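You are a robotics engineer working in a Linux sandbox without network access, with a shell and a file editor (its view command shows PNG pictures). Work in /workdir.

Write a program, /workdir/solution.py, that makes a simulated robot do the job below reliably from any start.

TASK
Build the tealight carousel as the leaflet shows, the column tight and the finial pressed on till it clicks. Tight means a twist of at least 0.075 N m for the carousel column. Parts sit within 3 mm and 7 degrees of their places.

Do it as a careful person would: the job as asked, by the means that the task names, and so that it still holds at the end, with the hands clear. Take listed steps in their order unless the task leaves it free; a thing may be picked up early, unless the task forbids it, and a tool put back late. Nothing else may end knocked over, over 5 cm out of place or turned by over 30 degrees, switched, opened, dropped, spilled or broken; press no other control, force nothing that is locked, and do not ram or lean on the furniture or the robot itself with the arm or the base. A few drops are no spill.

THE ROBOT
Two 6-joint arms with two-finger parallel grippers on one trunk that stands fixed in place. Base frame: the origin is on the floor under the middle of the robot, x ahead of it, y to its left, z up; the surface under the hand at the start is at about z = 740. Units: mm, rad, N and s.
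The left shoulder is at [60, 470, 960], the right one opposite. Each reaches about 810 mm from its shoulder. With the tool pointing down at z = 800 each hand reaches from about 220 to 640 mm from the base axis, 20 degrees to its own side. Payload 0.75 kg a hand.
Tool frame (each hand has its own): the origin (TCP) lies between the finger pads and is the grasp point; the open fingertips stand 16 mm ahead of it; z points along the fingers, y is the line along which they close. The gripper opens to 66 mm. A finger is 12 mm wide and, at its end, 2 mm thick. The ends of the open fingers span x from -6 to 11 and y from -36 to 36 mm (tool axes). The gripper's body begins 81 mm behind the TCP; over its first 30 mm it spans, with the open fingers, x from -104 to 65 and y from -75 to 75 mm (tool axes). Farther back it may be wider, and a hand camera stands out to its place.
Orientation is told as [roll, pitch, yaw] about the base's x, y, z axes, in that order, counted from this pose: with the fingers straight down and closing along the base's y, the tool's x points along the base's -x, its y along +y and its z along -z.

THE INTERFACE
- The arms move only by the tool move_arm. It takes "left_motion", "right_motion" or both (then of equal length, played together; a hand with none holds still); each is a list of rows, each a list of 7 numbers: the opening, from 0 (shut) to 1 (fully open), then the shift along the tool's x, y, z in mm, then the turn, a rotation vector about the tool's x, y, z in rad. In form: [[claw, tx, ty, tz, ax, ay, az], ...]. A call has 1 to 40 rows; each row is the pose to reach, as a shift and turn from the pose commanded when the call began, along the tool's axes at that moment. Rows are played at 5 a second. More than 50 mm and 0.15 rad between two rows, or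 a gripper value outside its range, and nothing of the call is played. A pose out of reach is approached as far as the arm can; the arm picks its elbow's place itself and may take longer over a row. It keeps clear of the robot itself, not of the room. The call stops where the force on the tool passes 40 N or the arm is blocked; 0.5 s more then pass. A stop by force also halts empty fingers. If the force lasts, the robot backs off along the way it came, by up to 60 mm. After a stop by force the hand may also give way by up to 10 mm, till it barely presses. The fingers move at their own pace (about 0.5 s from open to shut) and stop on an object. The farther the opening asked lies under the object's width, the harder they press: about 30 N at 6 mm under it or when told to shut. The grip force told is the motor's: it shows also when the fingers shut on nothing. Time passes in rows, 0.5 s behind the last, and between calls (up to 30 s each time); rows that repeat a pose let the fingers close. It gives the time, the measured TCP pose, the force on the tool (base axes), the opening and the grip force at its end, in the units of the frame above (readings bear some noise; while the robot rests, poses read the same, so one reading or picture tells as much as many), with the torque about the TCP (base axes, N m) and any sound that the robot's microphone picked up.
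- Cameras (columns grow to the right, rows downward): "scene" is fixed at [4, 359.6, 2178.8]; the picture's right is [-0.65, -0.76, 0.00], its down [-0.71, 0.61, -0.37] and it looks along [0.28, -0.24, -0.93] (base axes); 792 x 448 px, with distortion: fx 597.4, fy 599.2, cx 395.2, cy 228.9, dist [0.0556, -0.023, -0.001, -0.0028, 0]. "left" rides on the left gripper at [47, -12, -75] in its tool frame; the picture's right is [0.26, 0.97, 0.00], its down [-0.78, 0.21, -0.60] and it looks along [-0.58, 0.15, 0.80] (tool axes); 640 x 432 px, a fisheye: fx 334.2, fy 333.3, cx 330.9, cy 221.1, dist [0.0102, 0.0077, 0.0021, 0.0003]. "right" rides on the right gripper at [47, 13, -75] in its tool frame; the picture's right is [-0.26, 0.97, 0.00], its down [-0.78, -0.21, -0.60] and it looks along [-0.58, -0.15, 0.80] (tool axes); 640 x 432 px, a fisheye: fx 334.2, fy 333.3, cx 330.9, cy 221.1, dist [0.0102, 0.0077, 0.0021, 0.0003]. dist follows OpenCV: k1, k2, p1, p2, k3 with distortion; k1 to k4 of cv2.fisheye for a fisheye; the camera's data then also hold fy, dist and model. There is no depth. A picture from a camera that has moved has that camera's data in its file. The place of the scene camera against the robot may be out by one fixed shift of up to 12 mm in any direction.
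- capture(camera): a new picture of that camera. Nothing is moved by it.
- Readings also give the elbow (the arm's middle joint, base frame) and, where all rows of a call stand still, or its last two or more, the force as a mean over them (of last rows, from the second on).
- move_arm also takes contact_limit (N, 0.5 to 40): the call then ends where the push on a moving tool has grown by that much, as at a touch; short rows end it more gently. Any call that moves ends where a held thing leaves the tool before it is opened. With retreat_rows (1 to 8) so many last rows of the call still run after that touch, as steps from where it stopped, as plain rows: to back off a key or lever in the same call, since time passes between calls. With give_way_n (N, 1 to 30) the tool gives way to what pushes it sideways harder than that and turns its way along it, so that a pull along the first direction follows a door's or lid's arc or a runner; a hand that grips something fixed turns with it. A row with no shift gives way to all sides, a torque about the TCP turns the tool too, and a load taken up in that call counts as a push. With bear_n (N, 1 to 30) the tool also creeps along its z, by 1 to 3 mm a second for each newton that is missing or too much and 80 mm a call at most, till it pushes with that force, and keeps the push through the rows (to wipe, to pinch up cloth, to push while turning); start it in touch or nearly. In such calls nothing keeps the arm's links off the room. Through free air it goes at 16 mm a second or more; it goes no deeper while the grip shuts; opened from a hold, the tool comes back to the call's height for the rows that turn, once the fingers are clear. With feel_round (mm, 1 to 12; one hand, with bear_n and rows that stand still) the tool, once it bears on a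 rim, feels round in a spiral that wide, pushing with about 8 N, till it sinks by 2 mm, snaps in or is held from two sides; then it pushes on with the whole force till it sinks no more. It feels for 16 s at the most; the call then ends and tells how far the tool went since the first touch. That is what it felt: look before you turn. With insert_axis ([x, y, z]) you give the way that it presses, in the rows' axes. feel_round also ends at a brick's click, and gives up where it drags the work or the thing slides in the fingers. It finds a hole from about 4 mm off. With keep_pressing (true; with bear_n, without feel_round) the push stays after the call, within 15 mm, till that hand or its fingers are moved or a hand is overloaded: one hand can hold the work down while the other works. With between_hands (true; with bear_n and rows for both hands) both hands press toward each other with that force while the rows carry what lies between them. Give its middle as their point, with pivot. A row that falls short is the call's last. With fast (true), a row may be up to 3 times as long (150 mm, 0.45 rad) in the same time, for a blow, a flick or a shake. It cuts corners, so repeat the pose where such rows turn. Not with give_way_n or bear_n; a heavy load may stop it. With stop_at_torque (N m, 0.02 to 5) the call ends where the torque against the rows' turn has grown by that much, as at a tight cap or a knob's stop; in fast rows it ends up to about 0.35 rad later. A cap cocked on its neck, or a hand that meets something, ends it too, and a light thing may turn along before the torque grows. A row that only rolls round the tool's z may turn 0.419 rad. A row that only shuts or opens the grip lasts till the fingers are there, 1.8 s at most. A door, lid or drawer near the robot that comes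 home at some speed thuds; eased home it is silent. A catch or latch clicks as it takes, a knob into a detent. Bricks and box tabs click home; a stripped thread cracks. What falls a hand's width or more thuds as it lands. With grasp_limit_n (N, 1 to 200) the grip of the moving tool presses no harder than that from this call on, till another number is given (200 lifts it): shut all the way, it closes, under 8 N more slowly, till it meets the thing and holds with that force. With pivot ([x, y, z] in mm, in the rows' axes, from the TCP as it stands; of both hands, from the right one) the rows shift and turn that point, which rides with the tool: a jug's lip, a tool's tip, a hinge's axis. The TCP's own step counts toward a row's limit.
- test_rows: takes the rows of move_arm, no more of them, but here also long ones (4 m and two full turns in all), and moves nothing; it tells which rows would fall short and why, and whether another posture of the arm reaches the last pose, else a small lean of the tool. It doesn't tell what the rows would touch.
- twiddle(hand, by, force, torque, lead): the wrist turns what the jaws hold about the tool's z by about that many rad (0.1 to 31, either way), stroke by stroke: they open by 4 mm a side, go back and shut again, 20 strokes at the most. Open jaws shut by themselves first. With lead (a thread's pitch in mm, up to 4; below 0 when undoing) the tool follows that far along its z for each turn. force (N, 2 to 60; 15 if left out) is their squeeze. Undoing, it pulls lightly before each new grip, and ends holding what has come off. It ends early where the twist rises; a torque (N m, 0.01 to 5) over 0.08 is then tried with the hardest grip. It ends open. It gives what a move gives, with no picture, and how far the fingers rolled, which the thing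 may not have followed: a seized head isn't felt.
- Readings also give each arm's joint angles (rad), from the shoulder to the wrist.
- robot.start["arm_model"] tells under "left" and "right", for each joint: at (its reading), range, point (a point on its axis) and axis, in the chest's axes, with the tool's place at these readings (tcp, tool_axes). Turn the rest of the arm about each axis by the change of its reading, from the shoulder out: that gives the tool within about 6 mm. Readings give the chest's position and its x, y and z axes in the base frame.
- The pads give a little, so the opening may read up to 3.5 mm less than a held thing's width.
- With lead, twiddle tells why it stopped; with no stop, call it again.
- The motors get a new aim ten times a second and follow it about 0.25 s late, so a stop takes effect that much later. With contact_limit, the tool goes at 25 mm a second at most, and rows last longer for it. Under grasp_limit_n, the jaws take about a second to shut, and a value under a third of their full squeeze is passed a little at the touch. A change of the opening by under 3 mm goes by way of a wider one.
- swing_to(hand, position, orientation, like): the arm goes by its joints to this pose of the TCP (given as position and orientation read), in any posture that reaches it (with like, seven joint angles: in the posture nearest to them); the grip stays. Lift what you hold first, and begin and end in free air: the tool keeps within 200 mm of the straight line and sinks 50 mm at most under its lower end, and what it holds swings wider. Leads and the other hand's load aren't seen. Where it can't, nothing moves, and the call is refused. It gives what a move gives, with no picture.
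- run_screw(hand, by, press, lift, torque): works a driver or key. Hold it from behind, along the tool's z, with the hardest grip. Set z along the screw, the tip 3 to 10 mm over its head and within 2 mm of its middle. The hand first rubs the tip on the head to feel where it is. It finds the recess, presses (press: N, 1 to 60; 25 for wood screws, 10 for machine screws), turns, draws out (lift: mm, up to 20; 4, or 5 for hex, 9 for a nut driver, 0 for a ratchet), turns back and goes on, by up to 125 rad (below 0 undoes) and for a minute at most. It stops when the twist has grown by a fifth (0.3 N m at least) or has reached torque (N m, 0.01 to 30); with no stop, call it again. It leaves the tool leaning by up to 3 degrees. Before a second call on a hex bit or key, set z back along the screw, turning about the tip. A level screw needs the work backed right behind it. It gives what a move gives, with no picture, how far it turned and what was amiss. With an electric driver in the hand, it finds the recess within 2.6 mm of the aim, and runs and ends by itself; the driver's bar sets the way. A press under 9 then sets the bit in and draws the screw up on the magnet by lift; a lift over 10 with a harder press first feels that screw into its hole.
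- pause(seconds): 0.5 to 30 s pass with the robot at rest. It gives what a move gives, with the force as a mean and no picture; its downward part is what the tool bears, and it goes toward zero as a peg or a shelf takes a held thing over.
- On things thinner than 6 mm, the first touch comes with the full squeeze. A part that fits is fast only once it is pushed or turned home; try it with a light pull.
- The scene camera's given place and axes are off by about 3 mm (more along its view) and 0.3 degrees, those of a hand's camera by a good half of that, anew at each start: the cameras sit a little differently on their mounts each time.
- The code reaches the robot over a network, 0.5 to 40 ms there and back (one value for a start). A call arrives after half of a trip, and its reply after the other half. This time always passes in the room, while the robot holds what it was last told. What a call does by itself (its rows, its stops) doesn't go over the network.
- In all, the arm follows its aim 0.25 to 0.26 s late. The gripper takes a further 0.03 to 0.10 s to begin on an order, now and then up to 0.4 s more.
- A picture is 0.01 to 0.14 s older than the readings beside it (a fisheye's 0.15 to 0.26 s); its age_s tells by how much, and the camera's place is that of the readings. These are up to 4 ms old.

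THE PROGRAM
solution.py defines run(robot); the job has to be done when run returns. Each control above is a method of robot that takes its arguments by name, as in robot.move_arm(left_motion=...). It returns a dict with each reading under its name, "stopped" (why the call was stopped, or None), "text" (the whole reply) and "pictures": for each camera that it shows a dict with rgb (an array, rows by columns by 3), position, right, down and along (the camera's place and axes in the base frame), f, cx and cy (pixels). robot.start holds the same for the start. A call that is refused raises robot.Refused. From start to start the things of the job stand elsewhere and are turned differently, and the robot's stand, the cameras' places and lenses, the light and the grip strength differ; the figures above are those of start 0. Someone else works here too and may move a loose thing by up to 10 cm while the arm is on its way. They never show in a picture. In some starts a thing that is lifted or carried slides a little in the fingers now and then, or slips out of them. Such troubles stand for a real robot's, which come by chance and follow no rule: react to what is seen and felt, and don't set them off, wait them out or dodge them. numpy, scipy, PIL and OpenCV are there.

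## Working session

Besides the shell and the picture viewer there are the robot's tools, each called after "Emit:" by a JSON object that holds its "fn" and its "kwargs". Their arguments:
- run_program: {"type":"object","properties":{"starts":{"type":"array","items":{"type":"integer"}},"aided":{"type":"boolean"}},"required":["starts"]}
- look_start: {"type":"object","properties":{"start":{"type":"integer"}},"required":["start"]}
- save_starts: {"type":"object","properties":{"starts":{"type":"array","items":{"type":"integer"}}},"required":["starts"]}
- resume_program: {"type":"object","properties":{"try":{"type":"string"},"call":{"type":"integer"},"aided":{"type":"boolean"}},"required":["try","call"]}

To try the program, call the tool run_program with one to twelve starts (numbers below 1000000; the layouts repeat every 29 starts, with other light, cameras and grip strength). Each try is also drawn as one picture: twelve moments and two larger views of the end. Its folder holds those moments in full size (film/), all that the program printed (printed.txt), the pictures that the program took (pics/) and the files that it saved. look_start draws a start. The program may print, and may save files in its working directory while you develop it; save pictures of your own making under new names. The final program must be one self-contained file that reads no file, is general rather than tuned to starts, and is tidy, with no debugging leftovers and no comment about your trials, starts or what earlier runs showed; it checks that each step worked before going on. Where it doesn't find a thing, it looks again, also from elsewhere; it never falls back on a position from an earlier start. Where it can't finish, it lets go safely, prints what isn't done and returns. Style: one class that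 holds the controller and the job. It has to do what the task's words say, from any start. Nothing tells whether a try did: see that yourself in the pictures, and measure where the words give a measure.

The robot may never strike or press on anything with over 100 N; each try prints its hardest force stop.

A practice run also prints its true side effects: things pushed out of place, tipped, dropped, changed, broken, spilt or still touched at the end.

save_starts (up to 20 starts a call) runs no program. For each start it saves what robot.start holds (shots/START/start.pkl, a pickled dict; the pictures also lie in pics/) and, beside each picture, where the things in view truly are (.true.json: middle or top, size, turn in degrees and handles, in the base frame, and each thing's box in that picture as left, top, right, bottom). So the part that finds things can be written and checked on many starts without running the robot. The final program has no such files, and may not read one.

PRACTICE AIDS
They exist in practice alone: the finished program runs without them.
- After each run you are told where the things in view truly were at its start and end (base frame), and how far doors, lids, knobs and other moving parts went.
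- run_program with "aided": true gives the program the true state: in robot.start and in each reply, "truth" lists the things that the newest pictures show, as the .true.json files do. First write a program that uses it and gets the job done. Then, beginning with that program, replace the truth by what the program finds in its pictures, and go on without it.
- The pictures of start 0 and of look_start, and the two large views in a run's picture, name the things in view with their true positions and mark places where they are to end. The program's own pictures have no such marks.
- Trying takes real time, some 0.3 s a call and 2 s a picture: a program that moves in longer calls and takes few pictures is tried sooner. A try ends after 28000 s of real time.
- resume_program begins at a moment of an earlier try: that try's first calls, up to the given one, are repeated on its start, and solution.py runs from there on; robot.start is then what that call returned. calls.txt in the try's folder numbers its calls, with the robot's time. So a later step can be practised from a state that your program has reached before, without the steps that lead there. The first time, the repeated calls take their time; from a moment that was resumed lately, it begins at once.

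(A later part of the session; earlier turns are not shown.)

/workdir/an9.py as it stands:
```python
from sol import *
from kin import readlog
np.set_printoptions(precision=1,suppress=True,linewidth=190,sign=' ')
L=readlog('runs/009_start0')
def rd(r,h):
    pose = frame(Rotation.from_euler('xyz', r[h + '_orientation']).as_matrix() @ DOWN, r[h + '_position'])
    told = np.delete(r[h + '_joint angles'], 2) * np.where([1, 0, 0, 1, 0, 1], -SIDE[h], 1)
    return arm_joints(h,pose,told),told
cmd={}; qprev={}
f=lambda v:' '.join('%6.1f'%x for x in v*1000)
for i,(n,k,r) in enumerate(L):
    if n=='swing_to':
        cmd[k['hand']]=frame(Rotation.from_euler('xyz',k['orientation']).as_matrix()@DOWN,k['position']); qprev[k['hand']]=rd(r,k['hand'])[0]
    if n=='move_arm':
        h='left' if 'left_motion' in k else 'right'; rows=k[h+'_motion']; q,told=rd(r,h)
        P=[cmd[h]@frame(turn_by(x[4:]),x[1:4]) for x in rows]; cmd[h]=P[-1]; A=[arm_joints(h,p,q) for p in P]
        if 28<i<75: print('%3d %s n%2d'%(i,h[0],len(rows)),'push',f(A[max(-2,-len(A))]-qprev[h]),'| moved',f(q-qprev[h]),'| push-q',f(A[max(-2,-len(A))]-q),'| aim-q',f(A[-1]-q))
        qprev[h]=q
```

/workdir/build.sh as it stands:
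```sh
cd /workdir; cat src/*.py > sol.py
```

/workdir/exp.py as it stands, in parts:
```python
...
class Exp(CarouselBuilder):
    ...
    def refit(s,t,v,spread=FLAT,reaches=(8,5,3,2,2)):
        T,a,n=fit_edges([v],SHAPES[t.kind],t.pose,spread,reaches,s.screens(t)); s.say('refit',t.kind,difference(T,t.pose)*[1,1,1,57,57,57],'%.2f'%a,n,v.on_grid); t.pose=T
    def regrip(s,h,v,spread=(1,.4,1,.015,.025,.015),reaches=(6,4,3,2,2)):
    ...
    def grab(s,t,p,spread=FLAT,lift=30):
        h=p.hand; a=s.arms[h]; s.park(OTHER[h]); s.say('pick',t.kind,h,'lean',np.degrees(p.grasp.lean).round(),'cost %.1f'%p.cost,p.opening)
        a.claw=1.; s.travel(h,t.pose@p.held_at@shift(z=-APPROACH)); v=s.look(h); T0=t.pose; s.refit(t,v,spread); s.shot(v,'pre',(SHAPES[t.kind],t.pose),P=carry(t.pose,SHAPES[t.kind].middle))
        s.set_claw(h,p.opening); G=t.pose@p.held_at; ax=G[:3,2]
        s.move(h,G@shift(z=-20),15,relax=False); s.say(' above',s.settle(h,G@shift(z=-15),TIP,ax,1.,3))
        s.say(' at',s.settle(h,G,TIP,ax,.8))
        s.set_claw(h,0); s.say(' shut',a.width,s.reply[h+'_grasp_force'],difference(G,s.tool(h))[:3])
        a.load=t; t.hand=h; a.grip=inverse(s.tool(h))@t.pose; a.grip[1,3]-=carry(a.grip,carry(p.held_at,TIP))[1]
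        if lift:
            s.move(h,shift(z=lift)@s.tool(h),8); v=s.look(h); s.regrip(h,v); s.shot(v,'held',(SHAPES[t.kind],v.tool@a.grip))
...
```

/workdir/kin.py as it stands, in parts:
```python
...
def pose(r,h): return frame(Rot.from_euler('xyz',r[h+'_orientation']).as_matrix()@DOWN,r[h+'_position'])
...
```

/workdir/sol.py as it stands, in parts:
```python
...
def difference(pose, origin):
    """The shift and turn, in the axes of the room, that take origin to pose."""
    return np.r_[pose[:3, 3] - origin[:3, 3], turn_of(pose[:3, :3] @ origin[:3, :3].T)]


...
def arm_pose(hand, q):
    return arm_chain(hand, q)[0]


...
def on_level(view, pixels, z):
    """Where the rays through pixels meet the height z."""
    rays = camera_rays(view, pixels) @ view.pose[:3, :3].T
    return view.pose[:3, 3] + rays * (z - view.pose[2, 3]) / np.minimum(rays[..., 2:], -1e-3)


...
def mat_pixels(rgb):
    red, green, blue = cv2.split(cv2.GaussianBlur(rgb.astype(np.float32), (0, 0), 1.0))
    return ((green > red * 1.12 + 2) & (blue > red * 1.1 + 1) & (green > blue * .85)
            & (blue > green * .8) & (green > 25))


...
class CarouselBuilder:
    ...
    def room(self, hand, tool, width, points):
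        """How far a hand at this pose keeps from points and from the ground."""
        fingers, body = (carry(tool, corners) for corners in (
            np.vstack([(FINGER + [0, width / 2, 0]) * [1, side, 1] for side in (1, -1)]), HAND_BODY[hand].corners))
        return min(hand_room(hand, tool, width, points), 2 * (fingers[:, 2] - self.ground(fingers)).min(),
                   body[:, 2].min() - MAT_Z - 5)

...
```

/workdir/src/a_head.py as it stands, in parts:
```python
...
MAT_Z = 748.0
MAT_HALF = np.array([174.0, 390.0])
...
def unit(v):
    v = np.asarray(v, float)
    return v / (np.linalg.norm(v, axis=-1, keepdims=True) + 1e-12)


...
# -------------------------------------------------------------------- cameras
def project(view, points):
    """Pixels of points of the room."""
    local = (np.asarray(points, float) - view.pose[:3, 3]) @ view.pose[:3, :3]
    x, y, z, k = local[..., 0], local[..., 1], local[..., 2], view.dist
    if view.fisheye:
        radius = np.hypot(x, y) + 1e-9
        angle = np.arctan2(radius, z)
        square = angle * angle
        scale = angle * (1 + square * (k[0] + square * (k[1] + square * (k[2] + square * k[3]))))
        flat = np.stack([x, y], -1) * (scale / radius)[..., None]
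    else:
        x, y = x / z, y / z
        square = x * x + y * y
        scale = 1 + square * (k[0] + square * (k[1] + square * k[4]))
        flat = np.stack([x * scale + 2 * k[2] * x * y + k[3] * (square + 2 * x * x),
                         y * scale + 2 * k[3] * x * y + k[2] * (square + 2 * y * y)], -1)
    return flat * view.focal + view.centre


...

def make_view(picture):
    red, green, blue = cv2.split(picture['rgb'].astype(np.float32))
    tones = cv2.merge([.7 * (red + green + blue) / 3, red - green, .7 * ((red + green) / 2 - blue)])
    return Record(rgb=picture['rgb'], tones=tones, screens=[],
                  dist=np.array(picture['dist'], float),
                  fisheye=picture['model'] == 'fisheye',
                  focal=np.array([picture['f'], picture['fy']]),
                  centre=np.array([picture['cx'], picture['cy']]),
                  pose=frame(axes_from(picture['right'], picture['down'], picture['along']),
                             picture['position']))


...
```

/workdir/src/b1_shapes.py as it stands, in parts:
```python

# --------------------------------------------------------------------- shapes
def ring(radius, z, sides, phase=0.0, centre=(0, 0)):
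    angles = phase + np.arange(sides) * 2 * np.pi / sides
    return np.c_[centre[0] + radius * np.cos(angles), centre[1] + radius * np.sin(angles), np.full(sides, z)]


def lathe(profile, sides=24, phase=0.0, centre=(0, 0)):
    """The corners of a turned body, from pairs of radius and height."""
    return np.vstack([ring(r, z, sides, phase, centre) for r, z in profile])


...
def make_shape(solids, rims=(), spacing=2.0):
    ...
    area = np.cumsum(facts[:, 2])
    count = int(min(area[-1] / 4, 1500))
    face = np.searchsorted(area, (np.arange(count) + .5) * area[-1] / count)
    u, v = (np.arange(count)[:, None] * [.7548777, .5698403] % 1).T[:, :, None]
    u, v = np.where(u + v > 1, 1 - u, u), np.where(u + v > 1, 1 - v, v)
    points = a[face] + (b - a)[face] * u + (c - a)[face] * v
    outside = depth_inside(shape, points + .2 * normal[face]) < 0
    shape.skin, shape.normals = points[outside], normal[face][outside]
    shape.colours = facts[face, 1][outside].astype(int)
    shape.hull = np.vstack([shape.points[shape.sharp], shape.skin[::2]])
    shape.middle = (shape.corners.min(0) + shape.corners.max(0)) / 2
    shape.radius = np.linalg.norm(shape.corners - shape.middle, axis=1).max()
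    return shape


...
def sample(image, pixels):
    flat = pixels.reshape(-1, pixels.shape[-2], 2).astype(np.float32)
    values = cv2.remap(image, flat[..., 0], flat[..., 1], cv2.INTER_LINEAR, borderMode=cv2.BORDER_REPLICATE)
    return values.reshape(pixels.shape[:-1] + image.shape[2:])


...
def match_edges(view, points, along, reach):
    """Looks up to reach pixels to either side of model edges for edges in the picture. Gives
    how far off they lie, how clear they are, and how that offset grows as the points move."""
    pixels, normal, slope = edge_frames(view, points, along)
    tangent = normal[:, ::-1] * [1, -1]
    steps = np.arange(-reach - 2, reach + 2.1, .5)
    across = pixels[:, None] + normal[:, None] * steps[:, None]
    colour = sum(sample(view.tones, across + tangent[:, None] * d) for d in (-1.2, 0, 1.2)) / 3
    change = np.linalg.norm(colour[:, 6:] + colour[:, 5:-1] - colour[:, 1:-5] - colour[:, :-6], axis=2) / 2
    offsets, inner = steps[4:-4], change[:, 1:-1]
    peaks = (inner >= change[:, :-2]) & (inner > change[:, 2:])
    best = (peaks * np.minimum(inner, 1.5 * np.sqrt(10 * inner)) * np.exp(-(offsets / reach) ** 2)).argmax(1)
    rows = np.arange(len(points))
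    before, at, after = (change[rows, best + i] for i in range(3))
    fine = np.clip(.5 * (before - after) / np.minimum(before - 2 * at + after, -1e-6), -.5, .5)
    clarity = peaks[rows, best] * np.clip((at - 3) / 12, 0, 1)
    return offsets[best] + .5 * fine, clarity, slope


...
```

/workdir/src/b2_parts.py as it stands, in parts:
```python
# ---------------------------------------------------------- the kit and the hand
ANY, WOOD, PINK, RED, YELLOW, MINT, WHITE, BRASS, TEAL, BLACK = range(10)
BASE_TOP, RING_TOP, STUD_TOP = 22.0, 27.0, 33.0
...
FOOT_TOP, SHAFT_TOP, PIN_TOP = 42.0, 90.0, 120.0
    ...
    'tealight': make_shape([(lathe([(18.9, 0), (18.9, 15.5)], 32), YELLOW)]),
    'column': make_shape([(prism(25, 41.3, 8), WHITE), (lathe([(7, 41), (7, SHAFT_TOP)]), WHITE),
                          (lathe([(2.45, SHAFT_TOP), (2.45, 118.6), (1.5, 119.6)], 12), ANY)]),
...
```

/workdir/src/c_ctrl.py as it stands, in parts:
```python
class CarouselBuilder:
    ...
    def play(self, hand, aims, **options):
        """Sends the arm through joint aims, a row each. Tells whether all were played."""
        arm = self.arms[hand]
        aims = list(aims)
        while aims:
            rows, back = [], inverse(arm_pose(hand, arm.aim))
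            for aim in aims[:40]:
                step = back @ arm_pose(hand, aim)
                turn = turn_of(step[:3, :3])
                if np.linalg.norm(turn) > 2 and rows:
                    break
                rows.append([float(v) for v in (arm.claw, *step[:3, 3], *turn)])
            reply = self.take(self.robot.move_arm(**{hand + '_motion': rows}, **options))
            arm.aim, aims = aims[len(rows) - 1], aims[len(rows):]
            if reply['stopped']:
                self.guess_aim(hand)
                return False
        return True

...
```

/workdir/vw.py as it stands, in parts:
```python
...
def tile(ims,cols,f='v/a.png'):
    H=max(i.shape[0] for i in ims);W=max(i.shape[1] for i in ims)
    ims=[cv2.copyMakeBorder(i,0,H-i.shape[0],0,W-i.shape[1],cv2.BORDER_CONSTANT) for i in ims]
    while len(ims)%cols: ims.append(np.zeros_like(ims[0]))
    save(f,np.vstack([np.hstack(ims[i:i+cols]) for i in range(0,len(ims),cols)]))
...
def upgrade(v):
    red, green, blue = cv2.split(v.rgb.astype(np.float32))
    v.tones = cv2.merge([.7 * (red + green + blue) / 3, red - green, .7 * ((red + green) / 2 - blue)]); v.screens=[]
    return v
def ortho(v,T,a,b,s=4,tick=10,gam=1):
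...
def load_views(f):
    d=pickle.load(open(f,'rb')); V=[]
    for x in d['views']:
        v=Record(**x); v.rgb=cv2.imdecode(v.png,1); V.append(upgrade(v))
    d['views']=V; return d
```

View /workdir/v/a.png

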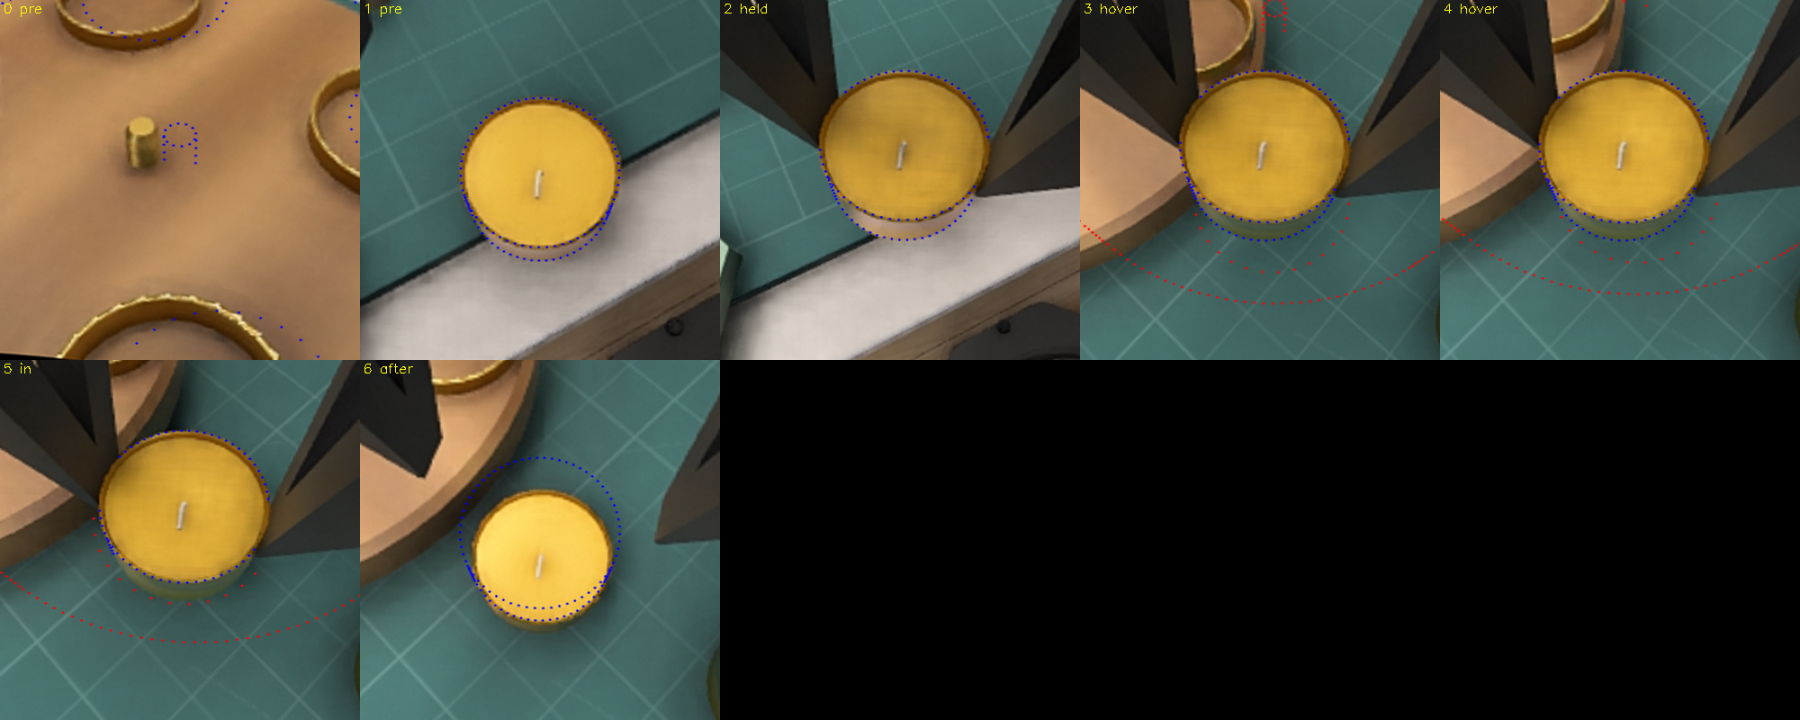

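```bash
cd /workdir; sed -i "s/009_start0/014_start0/; s/if 28<i<75:/if i>36:/; s/A\[max(-2,-len(A))\]/A[-1]/g; s/,'| aim-q',f(A\[-1\]-q))/,'| daim',f(A[-1]-arm_joints(h,c0,q)),(q*10).round().astype(int) if len(rows)>3 else '')/; s/P=\[cmd\[h\]/c0=cmd[h]; P=[cmd[h]/; s/'push',f(A\[-1\]-qprev\[h\]),//" an9.py; python3 an9.py
```

```text
 38 l n 2 | moved    0.1    0.1   -0.3   -7.6   -3.6    1.2 | push-q   -2.3  -10.6  -10.6    4.7    0.2   -2.8 | daim    0.0    0.0    0.0    0.0    0.0    0.0 
 39 l n 2 | moved    3.0   62.4   13.5    6.4  -79.4  -16.6 | push-q    3.3   -1.0   -5.3    4.2    5.1  -12.9 | daim    8.6   72.0   18.8    6.0  -74.5  -26.8 
 40 l n 2 | moved    0.4   18.6    0.6    0.4   -6.1   -1.9 | push-q    2.9   -7.4   -4.2    4.2   -1.4  -11.3 | daim   -0.0   12.2    1.8    0.4  -12.6   -0.3 
 41 l n 1 | moved    0.7    1.1   -0.0    2.9   -0.8   -3.5 | push-q    2.2   -8.5   -4.1    0.9   -7.7   -7.6 | daim    0.0    0.0    0.0   -0.5   -7.0    0.3 
 42 l n 1 | moved   -0.4   -3.6   -0.4   -7.2  -11.8   -2.1 | push-q    2.6  -26.1   -4.2    1.3    2.2   -2.5 | daim    0.0  -21.2   -0.5   -6.8   -2.0    2.9 
 43 l n 3 | moved    1.1   24.0    0.8    2.3  -27.6    1.3 | push-q    1.5   -4.4   -1.6    4.4    2.1   -5.7 | daim   -0.0   45.7    3.4    5.4  -27.6   -1.9 
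 44 l n 2 | moved   -0.8   12.0    2.0    1.1   -4.8   -1.6 | push-q    2.3   -4.4   -2.7    2.2    2.3   -3.3 | daim   -0.0   12.0    0.9   -1.1   -4.6    0.8 
 45 l n 2 | moved    0.5    0.8    0.1    1.9    4.4   -3.0 | push-q    1.8   -5.2   -2.8    0.3   -2.1   -0.3 | daim    0.0    0.0    0.0    0.0    0.0    0.0 
 46 l n 6 | moved   -0.5  -70.9  -14.5   -3.9   87.0    0.7 | push-q    0.1  -19.4   -3.6    3.1   -2.7    0.0 | daim   -2.2  -85.1  -15.3   -1.1   86.4    1.1 [-9  4 20  0  8 -1]
 48 l n 9 | moved   -4.7  367.0 -746.7    4.4  380.9  385.7 | push-q   -1.1  -20.7  -12.9    2.0   -2.0    3.2 | daim   -5.9  365.7 -755.9    3.3  381.6  388.8 [-9  8 12  0 12  2]
 49 l n 2 | moved   -0.5    6.8    3.3    0.7  -24.6   -0.9 | push-q   -0.6   -6.3   -5.5    0.7    2.1    4.2 | daim    0.0   21.3   10.7   -0.6  -20.6    0.1 
 50 l n 1 | moved   -0.0    4.3    5.4    1.1   -5.8   -0.5 | push-q   -0.6   -5.7   -8.9   -0.4    7.5    4.7 | daim    0.0    4.8    2.0    0.0   -0.3   -0.0 
 52 l n 2 | moved    0.7   22.0  -23.7   -7.9   32.0  -27.2 | push-q   -1.8   -8.0  -20.2   -4.8    4.2   -3.4 | daim   -0.6   19.8  -35.0  -12.3   28.6  -35.3 
 53 l n 1 | moved    0.4    5.4    2.4   -4.1  -11.0    0.0 | push-q   -2.2   -7.4   -8.5   -4.8    1.7   -1.7 | daim    0.0    6.0   14.1   -4.2  -13.5    1.7 
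 55 l n 1 | moved   -6.0    0.9    1.8    4.5    5.4  -40.8 | push-q   -4.8  -37.0   -0.8   -4.3   -0.8   -2.8 | daim   -8.6  -28.7    9.5    5.1    2.9  -41.8 
 56 l n 1 | moved   -1.6   -1.7    5.2   -1.7  -12.4   -0.9 | push-q   -3.2  -11.7   -5.2   -9.0    3.1    0.2 | daim    0.0   23.6    0.8   -6.4   -8.6    2.1 
 57 l n 1 | moved    0.1    1.0    1.3   -8.9    4.2    0.6 | push-q   -3.3  -11.1   -6.1   -0.6   -0.9   -0.2 | daim    0.0    1.5    0.4   -0.6    0.2    0.2 
 58 l n 1 | moved   -0.2    1.2   -0.7    6.4   -7.6   -2.7 | push-q   -3.2  -12.4   -5.3    1.7    3.6   -0.1 | daim    0.0    0.0    0.0    8.8   -3.1   -2.5 
 59 l n 1 | moved   -0.2    2.3    1.6    1.1    2.0    0.3 | push-q   -3.0  -10.5   -5.7    2.0   -1.0   -1.0 | daim    0.0    4.1    1.2    1.4   -2.5   -0.6 
 60 l n 1 | moved   -0.1    5.7   -2.2    0.7    0.4   -0.4 | push-q   -2.9  -12.1   -2.4    2.3   -8.6   -1.0 | daim    0.0    4.2    1.1    1.0   -7.3   -0.4 
 61 l n 1 | moved    0.6    2.4    2.9    3.9  -15.0    0.1 | push-q   -3.5  -10.3   -4.2   -0.9   -2.2   -1.4 | daim    0.0    4.2    1.1    0.7   -8.5   -0.3 
 62 l n 1 | moved    0.1    5.8    0.5   -3.9    3.4   -1.3 | push-q   -3.7  -13.5   -4.1   -3.3   -5.5    1.4 | daim    0.0    2.5    0.6   -6.3    0.1    1.5 
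 64 l n 1 | moved    0.1    1.0   -2.1   -1.4    5.4    1.6 | push-q   -0.1  -23.4   -7.7    1.4   -4.6   -1.6 | daim    3.7   -8.9   -5.7    3.3    6.3   -1.4 
 65 l n 2 | moved    0.2   -1.4    2.5   -1.2   -7.1   -1.2 | push-q   -0.3  -22.0  -10.2    2.6    2.4   -0.4 | daim    0.0    0.0    0.0    0.0    0.0    0.0 
 66 l n 6 | moved   -1.4  -46.2  -20.9    2.6   68.7   -0.4 | push-q    1.4  -21.0  -12.2   -2.6    0.1    0.5 | daim    0.3  -45.2  -22.9   -2.6   66.4    0.4 [-9  8 12  0 12  2]
```

```bash
cd /workdir; python3 - <<'E'
s=open('src/c_ctrl.py').read()
old=s[s.index("        aims = list(aims)\n"):s.index("        while aims:")]
new='''        corners, aims = [arm.aim] + list(aims), []
        for a, b in zip(corners, corners[1:]):
            step = difference(arm_pose(hand, b), arm_pose(hand, a))
            count = int(max(np.linalg.norm(step[:3]) / 47, np.linalg.norm(step[3:]) / .14)) + 1
            aims += list(np.linspace(a, b, count + 1)[1:])
'''
s=s.replace(old,new)
open('src/c_ctrl.py','w').write(s)
s=open('exp.py').read()
s=s.replace("n,v.on_grid); t.pose=T","n,v.on_grid); t.pose=T; return a")
s=s.replace("T0=t.pose; s.refit(t,v,spread);","assert s.refit(t,v,spread)>.45;")
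open('exp.py','w').write(s)
E
sh build.sh
```

```text
(no output)
```

Emit:
{"fn": "run_program", "kwargs": {"starts": [0]}}

```text
start 0: the program crashed; ended at 37 s after 20 calls; force stops 0; side effects: none; picture: runs/015_start0/film.png
truly, at the start (base frame, mm): beeswax tealight middle [293.0, 33.0, 756.0], turned 152.0 degrees; beeswax tealight middle [282.0, 170.0, 756.0], turned 135.0 degrees; beeswax tealight middle [322.0, -122.0, 756.0], turned -161.0 degrees; beeswax tealight middle [315.0, -302.0, 756.0], turned -165.0 degrees; carousel base middle [509.0, -19.0, 764.0], turned 175.0 degrees; green deck middle [293.0, 264.0, 761.0], turned -4.0 degrees; wooden tulip middle [527.0, -213.0, 767.0], turned -109.0 degrees; wooden tulip middle [299.0, -246.0, 767.0], turned 76.0 degrees; wooden tulip middle [312.0, -192.0, 767.0], turned -148.0 degrees; vane hub middle [564.0, -160.0, 758.0], turned -90.0 degrees; card vane middle [370.0, 420.0, 747.0], turned 138.0 degrees; card vane middle [405.0, 255.0, 769.0], turned 0.0 degrees; card vane middle [542.0, 413.0, 754.0], turned -13.0 degrees; card vane middle [456.0, -175.0, 762.0], turned -95.0 degrees; card vane middle [645.0, -360.0, 758.0], turned -86.0 degrees; card vane middle [517.0, -369.0, 752.0], turned -67.0 degrees
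truly, at the end (base frame, mm): beeswax tealight middle [293.0, 33.0, 756.0], turned 152.0 degrees; beeswax tealight middle [282.0, 170.0, 756.0], turned 135.0 degrees; beeswax tealight middle [322.0, -122.0, 756.0], turned -160.0 degrees; beeswax tealight middle [315.0, -302.0, 756.0], turned -165.0 degrees; carousel base middle [508.0, 15.0, 765.0], turned 175.0 degrees; green deck middle [293.0, 264.0, 761.0], turned -4.0 degrees; wooden tulip middle [299.0, -246.0, 767.0], turned 76.0 degrees; wooden tulip middle [312.0, -192.0, 767.0], turned -148.0 degrees; vane hub middle [564.0, -160.0, 758.0], turned -90.0 degrees; card vane middle [370.0, 420.0, 747.0], turned 138.0 degrees; card vane middle [405.0, 255.0, 769.0], turned 0.0 degrees; card vane middle [542.0, 413.0, 754.0], turned -13.0 degrees; card vane middle [456.0, -175.0, 762.0], turned -95.0 degrees; card vane middle [645.0, -360.0, 758.0], turned -86.0 degrees; card vane middle [517.0, -369.0, 752.0], turned -67.0 degrees; carousel column middle [569.0, 150.0, 808.0], turned -90.0 degrees
33 pick base right lean -24.0 cost 1.4 21.6
38 refit base [-0.32  2.86 -0.    0.   -0.    1.16] 0.34 227 True
Traceback (most recent call last):
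  File "solution.py", line 7, in run
    p=s.best_pick(b,lambda h,g:0,['right']); h=p.hand; s.grab(b,p,lift=0)
                                                       ~~~~~~^^^^^^^^^^^^
  File "/workdir/exp.py", line 42, in grab
    a.claw=1.; s.travel(h,t.pose@p.held_at@shift(z=-APPROACH)); v=s.look(h); assert s.refit(t,v,spread)>.45; s.shot(v,'pre',(SHAPES[t.kind],t.pose),P=carry(t.pose,SHAPES[t.kind].middle))
                                                                                    ^^^^^^^^^^^^^^^^^^^^^^^
AssertionError
```

```bash
cd /workdir; cat > t3.py <<'E'
from vw import *
ims=[]
for k in range(12):
    d=load_views('runs/008_start%d/survey.pkl'%k); V=d['views']
    v=V[[2,8,4,10][k%4]]; im=cv2.resize(v.rgb,(480,324),interpolation=cv2.INTER_AREA); cv2.putText(im,'%d %s'%(k,v.on_grid),(5,15),0,.5,(255,255,0)); ims.append(im)
tile(ims,4); print(d.keys(),vars(v).keys()); print([t for t in d['truth'] if 'vane' in t['name']][:3] if isinstance(d['truth'],list) else type(d['truth']))
E
python3 t3.py | cut -c1-900
```

```text
dict_keys(['views', 'mat', 'truth']) dict_keys(['dist', 'fisheye', 'focal', 'centre', 'pose', 'hand', 'width', 'on_grid', 'surprise', 'miss', 'tool', 'png', 'rgb', 'tones', 'screens'])
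[{'name': 'vane hub', 'centre': [518.0, 91.0, 758.0], 'size': [54.0, 62.0, 20.0], 'yaw': 74.0, 'tilt': 0, 'foot_top_z': [748.0, 768.0]}, {'name': 'card vane', 'centre': [436.0, 281.0, 761.0], 'size': [91.0, 45.0, 33.0], 'yaw': 165.0, 'tilt': 7, 'foot_top_z': [738.0, 784.0]}, {'name': 'card vane', 'centre': [478.0, 186.0, 755.0], 'size': [91.0, 45.0, 33.0], 'yaw': -11.0, 'tilt': 34, 'foot_top_z': [720.0, 790.0]}]
```

View /workdir/v/a.png

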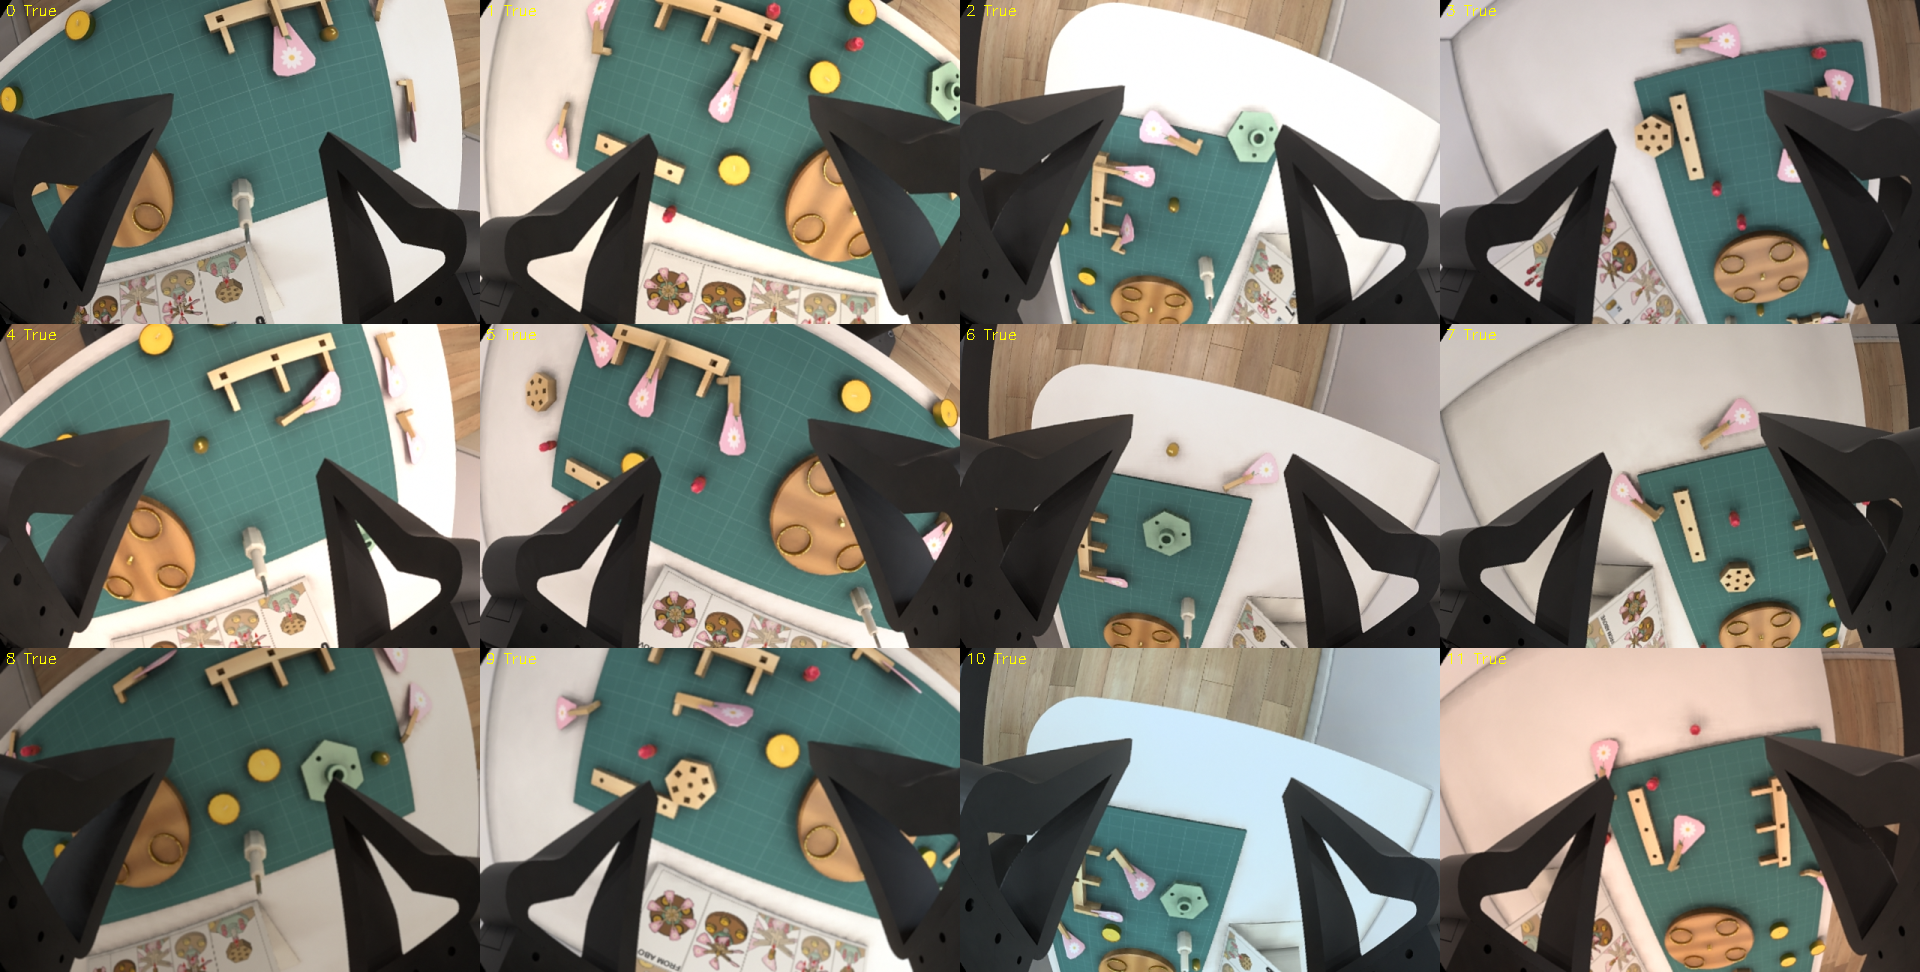

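```bash
cd /workdir; cat > t4.py <<'E'
from vw import *
import pickle
P=[]
for k in range(12):
    d=load_views('runs/008_start%d/survey.pkl'%k); V=d['views']; row=[]
    for v in V:
        m=mat_pixels(v.rgb); mat=np.median(v.rgb[m],0); px=np.argwhere(np.ones(m.shape,bool)[::2,::2])[:,::-1]*2; G=on_level(v,px,745)[:,:2]-d['mat']; c=v.rgb[::2,::2].reshape(-1,3).astype(float)
        ok=(np.abs(G)<[185,520]).all(1)&(c.max(1)>.9*mat[1])&~m[::2,::2].ravel()
        tab=ok&(np.abs(G[:,1])>400); t=np.median(c[tab],0) if tab.sum()>100 else np.zeros(3)
        row.append((mat,t,v.on_grid)); P.append(np.c_[c[ok]/mat,c[ok].max(1)])
    for i in (0,3,6,9): print(k,i,row[i][0],row[i][1],row[i][1]/row[i][0],end=' | ' if i in(0,6) else '\n')
    print('   grid',''.join('+' if r[2] else '-' for r in row))
P=np.vstack(P); ref=np.array([62,112,108.]); C=P[:,:3]*ref; L=np.log(C+4); u=L[:,0]-L[:,1]; w=L[:,2]-L[:,1]; y=L[:,1]
def hist(a,b,ra,rb):
    n=600; i=np.clip(((a-ra[0])/(ra[1]-ra[0])*n).astype(int)//2,0,n//2-1); j=np.clip(((rb[1]-b)/(rb[1]-rb[0])*n).astype(int)//2,0,n//2-1)
    cnt=np.zeros((n//2,n//2)); S=np.zeros((n//2,n//2,3)); np.add.at(cnt,(j,i),1); np.add.at(S,(j,i),np.clip(C,0,255))
    im=S/np.maximum(cnt,1)[...,None]; im=im/np.maximum(im.max(2,keepdims=True),1)*255*np.clip(np.log1p(cnt)/6.5,0,1)[...,None]; im=cv2.resize(im.astype(np.uint8),(n,n),interpolation=cv2.INTER_NEAREST)
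    for x in np.arange(np.ceil(ra[0]*4)/4,ra[1],.25): p=int((x-ra[0])/(ra[1]-ra[0])*n); im[::4,p]=90; cv2.putText(im,'%g'%x,(p,n-4),0,.35,(255,255,255))
    for x in np.arange(np.ceil(rb[0]*4)/4,rb[1],.25): p=int((rb[1]-x)/(rb[1]-rb[0])*n)-1; im[p,::4]=90; cv2.putText(im,'%g'%x,(2,p),0,.35,(255,255,255))
    return im
tile([hist(u,w,(-.7,1.6),(-1.6,.5)),hist(u,y,(-.7,1.6),(3.3,5.8)),hist(w,y,(-1.6,.5),(3.3,5.8))],3)
E
python3 t4.py
```

```text
0 0 [ 75. 115. 111.] [240. 241. 240.] [3.2  2.1  2.16] | 0 3 [ 68. 105. 101.] [245. 235. 227.] [3.6  2.24 2.25]
0 6 [ 67. 104. 100.] [216. 208. 201.] [3.22 2.   2.01] | 0 9 [ 66. 101.  97.] [208. 199. 192.] [3.15 1.97 1.98]
   grid --++++--++++
1 0 [ 81. 127. 121.] [254. 255. 255.] [3.14 2.01 2.11] | 1 3 [ 64. 103.  98.] [0. 0. 0.] [0. 0. 0.]
1 6 [ 79. 118. 110.] [244. 226. 212.] [3.09 1.92 1.93] | 1 9 [ 78. 116. 108.] [237. 206. 200.] [3.04 1.78 1.85]
   grid ++++++--++++
2 0 [ 86. 131. 128.] [255. 255. 255.] [2.97 1.95 1.99] | 2 3 [63. 98. 95.] [159. 188. 163.] [2.52 1.92 1.72]
2 6 [ 66. 102. 101.] [216. 207. 204.] [3.27 2.03 2.02] | 2 9 [ 71. 110. 108.] [231. 221. 218.] [3.25 2.01 2.02]
   grid +-++++++++++
3 0 [ 71. 114. 116.] [227. 232. 238.] [3.2  2.04 2.05] | 3 3 [60. 98. 99.] [233. 232. 236.] [3.88 2.37 2.38]
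3 6 [ 65. 101. 101.] [200. 190. 189.] [3.08 1.88 1.87] | 3 9 [ 69. 107. 106.] [0. 0. 0.] [0. 0. 0.]
   grid ++++++++++++
4 0 [ 89. 128. 120.] [255. 249. 244.] [2.87 1.95 2.03] | 4 3 [ 76. 111. 104.] [255. 239. 226.] [3.36 2.15 2.17]
4 6 [ 74. 108. 101.] [240. 217. 203.] [3.24 2.01 2.01] | 4 9 [ 83. 119. 110.] [245. 221. 206.] [2.95 1.86 1.87]
   grid --++++--++++
5 0 [ 82. 121. 115.] [253. 249. 244.] [3.09 2.06 2.12] | 5 3 [64. 96. 91.] [227. 212. 202.] [3.55 2.21 2.22]
5 6 [ 71. 107. 102.] [218. 204. 195.] [3.07 1.91 1.91] | 5 9 [ 76. 113. 108.] [0. 0. 0.] [0. 0. 0.]
   grid --+++---++-+
6 0 [ 78. 118. 114.] [255. 252. 248.] [3.27 2.14 2.18] | 6 3 [64. 97. 93.] [234. 220. 213.] [3.66 2.27 2.29]
6 6 [ 81. 131. 129.] [246. 247. 244.] [3.04 1.89 1.89] | 6 9 [ 75. 121. 119.] [0. 0. 0.] [0. 0. 0.]
   grid --++++++++++
7 0 [ 73. 112. 105.] [245. 243. 236.] [3.36 2.17 2.25] | 7 3 [55. 86. 81.] [214. 205. 193.] [3.89 2.38 2.38]
7 6 [ 73. 111. 105.] [231. 218. 208.] [3.16 1.96 1.98] | 7 9 [ 73. 110. 104.] [231. 220. 209.] [3.16 2.   2.01]
   grid --+++++-++++
8 0 [61. 91. 83.] [207. 202. 192.] [3.39 2.22 2.31] | 8 3 [46. 69. 63.] [187. 174. 160.] [4.07 2.52 2.54]
8 6 [ 94. 133. 123.] [255. 254. 246.] [2.71 1.91 2.  ] | 8 9 [ 86. 124. 114.] [255. 239. 223.] [2.97 1.93 1.96]
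   grid +-++++++++++
9 0 [ 90. 141. 138.] [255. 255. 255.] [2.83 1.81 1.85] | 9 3 [ 67. 106. 103.] [243. 240. 236.] [3.63 2.26 2.29]
9 6 [ 70. 108. 104.] [226. 217. 210.] [3.23 2.01 2.02] | 9 9 [ 65. 101.  97.] [210. 204. 196.] [3.23 2.02 2.02]
   grid +-++-+--++-+
10 0 [ 78. 134. 135.] [222. 249. 255.] [2.85 1.86 1.89] | 10 3 [56. 97. 99.] [209. 226. 232.] [3.73 2.33 2.34]
10 6 [ 80. 121. 113.] [234. 220. 208.] [2.92 1.82 1.84] | 10 9 [ 74. 112. 105.] [0. 0. 0.] [0. 0. 0.]
   grid --++++--++++
11 0 [ 92. 139. 133.] [255. 255. 255.] [2.77 1.83 1.92] | 11 3 [ 70. 107. 101.] [255. 249. 239.] [3.64 2.33 2.37]
11 6 [ 80. 111. 101.] [248. 216. 198.] [3.1  1.95 1.96] | 11 9 [ 80. 111. 101.] [0. 0. 0.] [0. 0. 0.]
   grid +++++++-++++
```

View /workdir/v/a.png

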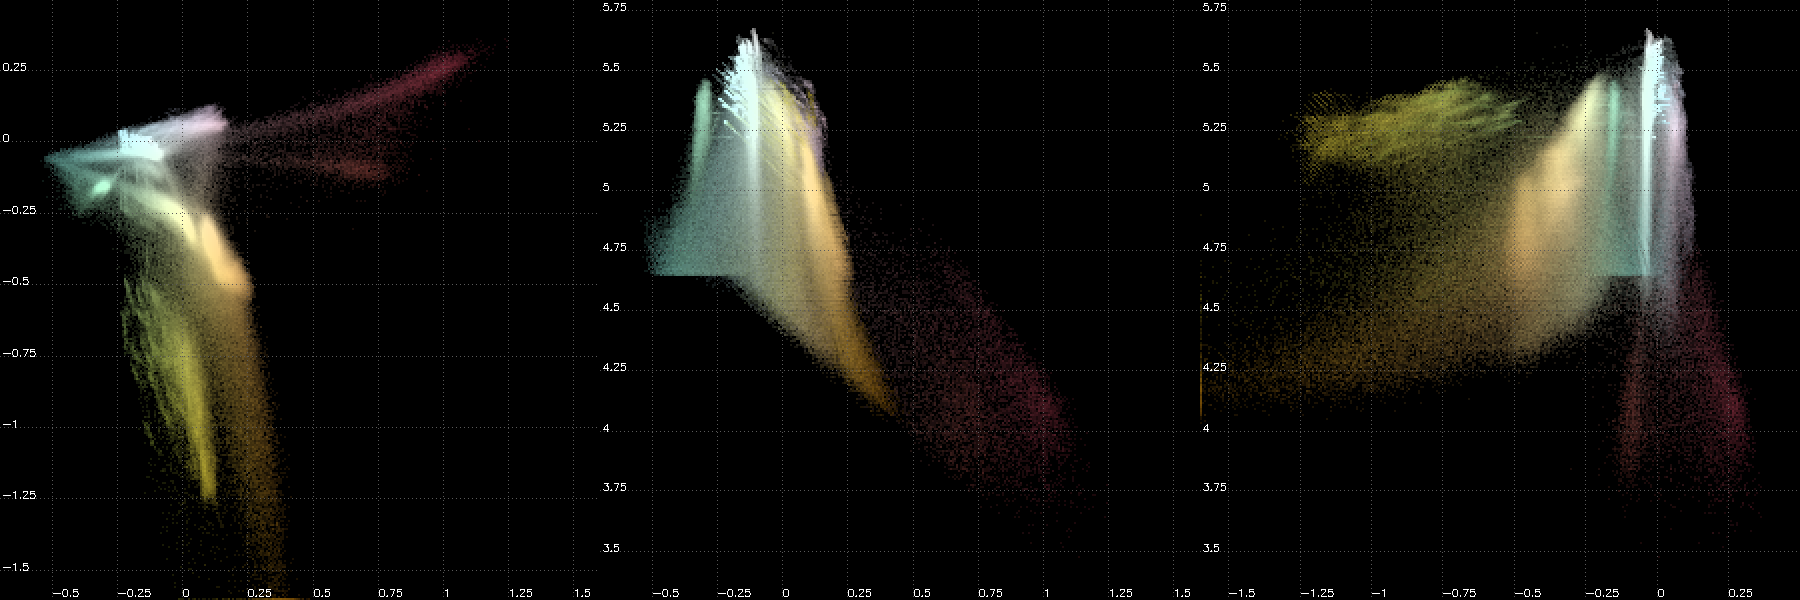

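```bash
cd /workdir; python3 - <<'E'
s=open('src/a_head.py').read()
old=s[s.index("def make_view("):s.index("                  dist=np.array(picture['dist']")]
s=s.replace(old,"def make_view(picture):\n    return Record(rgb=picture['rgb'], screens=[],\n")
old=s[s.index("def project("):s.index("    if view.fisheye:\n        radius")]
s=s.replace(old,'''def project(view, points):
    """Pixels of points of the room."""
    return through_lens(view, (np.asarray(points, float) - view.pose[:3, 3]) @ view.pose[:3, :3])


def through_lens(view, local):
    """Pixels of points given in the camera's axes."""
    x, y, z, k = local[..., 0], local[..., 1], local[..., 2], view.dist.tolist()
''')
s=s.replace("    return flat * view.focal + view.centre\n","    return flat * view.focal.astype(flat.dtype) + view.centre.astype(flat.dtype)\n")
open('src/a_head.py','w').write(s)
s=open('src/b1_shapes.py').read()
s=s.replace("colour = sum(sample(view.tones, across + tangent[:, None] * d) for d in (-1.2, 0, 1.2)) / 3","colour = sum(sample(view.rgb, across + tangent[:, None] * d) @ TONES for d in (-1.2, 0, 1.2)) / 3")
s=s.replace("# --------------------------------------------------------------------- shapes\n","# --------------------------------------------------------------------- shapes\nTONES = np.array([[.233, 1, .35], [.233, -1, .35], [.233, 0, -.7]])\n\n\n")
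s=s.replace("    shape.colours = facts[face, 1][outside].astype(int)\n","    shape.colours, shape.patch = facts[face, 1][outside].astype(int), area[-1] / count\n")
open('src/b1_shapes.py','w').write(s)
s=open('src/b2_parts.py').read()
s=s.replace("ANY, WOOD, PINK, RED, YELLOW, MINT, WHITE, BRASS, TEAL, BLACK = range(10)","ANY, WOOD, PINK, RED, YELLOW, MINT, GREY, BRASS, TEAL, WHITE = range(10)")
s=s.replace("WHITE), (lathe([(7, 41), (7, SHAFT_TOP)]), WHITE)","GREY), (lathe([(7, 41), (7, SHAFT_TOP)]), GREY)").replace("BLACK","ANY")
open('src/b2_parts.py','w').write(s)
s=open('src/b4_reach.py').read().replace("BLACK","ANY"); open('src/b4_reach.py','w').write(s)
s=open('vw.py').read()
i=s.index("    red, green, blue = cv2.split(v.rgb"); j=s.index("    return v\ndef ortho")
s=s[:i]+"    v.screens=[]\n"+s[j:]; open('vw.py','w').write(s)
E
cat > src/b3b_colour.py <<'E'


MAT_COLOUR = np.array([70, 112, 111], np.float32)


def log_colours(smooth, gain):
    """Red and blue against green, and green, as logarithms. What is overexposed stays white."""
    red, green, blue = cv2.split(np.log(np.minimum(smooth * gain, 252 * gain.min()) + 4))
    return red - green, blue - green, np.exp(green)


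def label_colours(view, mat, gain):
    """Names each pixel's colour, after balancing by mat and table. Gives that balance; the
    given one serves where too little of the mat shows."""
    smooth = cv2.GaussianBlur(view.rgb.astype(np.float32), (0, 0), .6)
    teal = mat_pixels(view.rgb)[::3, ::3]
    few = smooth[::3, ::3]
    if teal.sum() > 600:
        gain = MAT_COLOUR / np.median(few[teal], axis=0)
        red, blue, green = log_colours(few, gain)
        table = (np.hypot(red, blue) < .07) & (green > 160) & (few.max(2) < 248)
        if table.sum() > 500:
            gain = gain * np.exp(-np.array([np.median(red[table]), 0, np.median(blue[table])], np.float32))
    red, blue, green = log_colours(smooth, gain)
    pixels = np.mgrid[:smooth.shape[0]:4, :smooth.shape[1]:4].T[..., ::-1] + 1.5
    outside = (np.abs(on_level(view, pixels, MAT_Z)[..., :2] - mat) - MAT_HALF).max(-1).T
    over_mat = cv2.resize(outside, smooth.shape[1::-1]) < -1.5
    glare = np.where(smooth.max(2) > 250, .5, 1)
    view.labels = np.select(
        [green * np.exp(np.maximum(red, 0)) < 45, (red > .45) & (blue > -.3),
         (blue < -.55 * glare - .6 * red) & (green > 135), blue < -.5 - .8 * red, (red < -.27) & (blue > -.12),
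         (red > .04) & (blue < -.12), green < 85, (red > .07 * glare) & (blue > .015), (red < -.1) & (blue < -.08),
         (red > -.03) & (blue < -.1), red < -.2, over_mat | (green < .85 * cv2.dilate(green, np.ones((41, 41))))],
        [ANY, RED, YELLOW, BRASS, TEAL, WOOD, ANY, PINK, MINT, WOOD, TEAL, GREY], WHITE).astype(np.uint8)
    return gain
E
sh build.sh; cat > t5.py <<'E'
from vw import *
import time,sys
PAL=np.array([(0,0,0),(200,130,50),(255,100,255),(255,0,0),(255,255,0),(100,255,100),(130,130,160),(110,80,0),(0,80,80),(255,255,255)],np.uint8)
if __name__=='__main__':
  ims=[]
  for k,i in ((2,4),(4,2),(9,2),(8,2),(10,4),(11,10),(1,8),(5,8)):
    d=load_views('runs/008_start%d/survey.pkl'%k); v=d['views'][i]; t=time.time(); label_colours(v,d['mat'],np.ones(3,np.float32)); print(time.time()-t)
    ims+=[x[:330,60:540] if i in(4,10) else x[:330,160:] if i==2 else x[:330,:480] for x in (v.rgb,PAL[v.labels])]
  tile(ims,4)
E
python3 t5.py
```

```text
0.06539082527160645
0.04599642753601074
0.0545344352722168
0.0497589111328125
0.04855990409851074
0.04981184005737305
0.051377058029174805
0.050154924392700195
```

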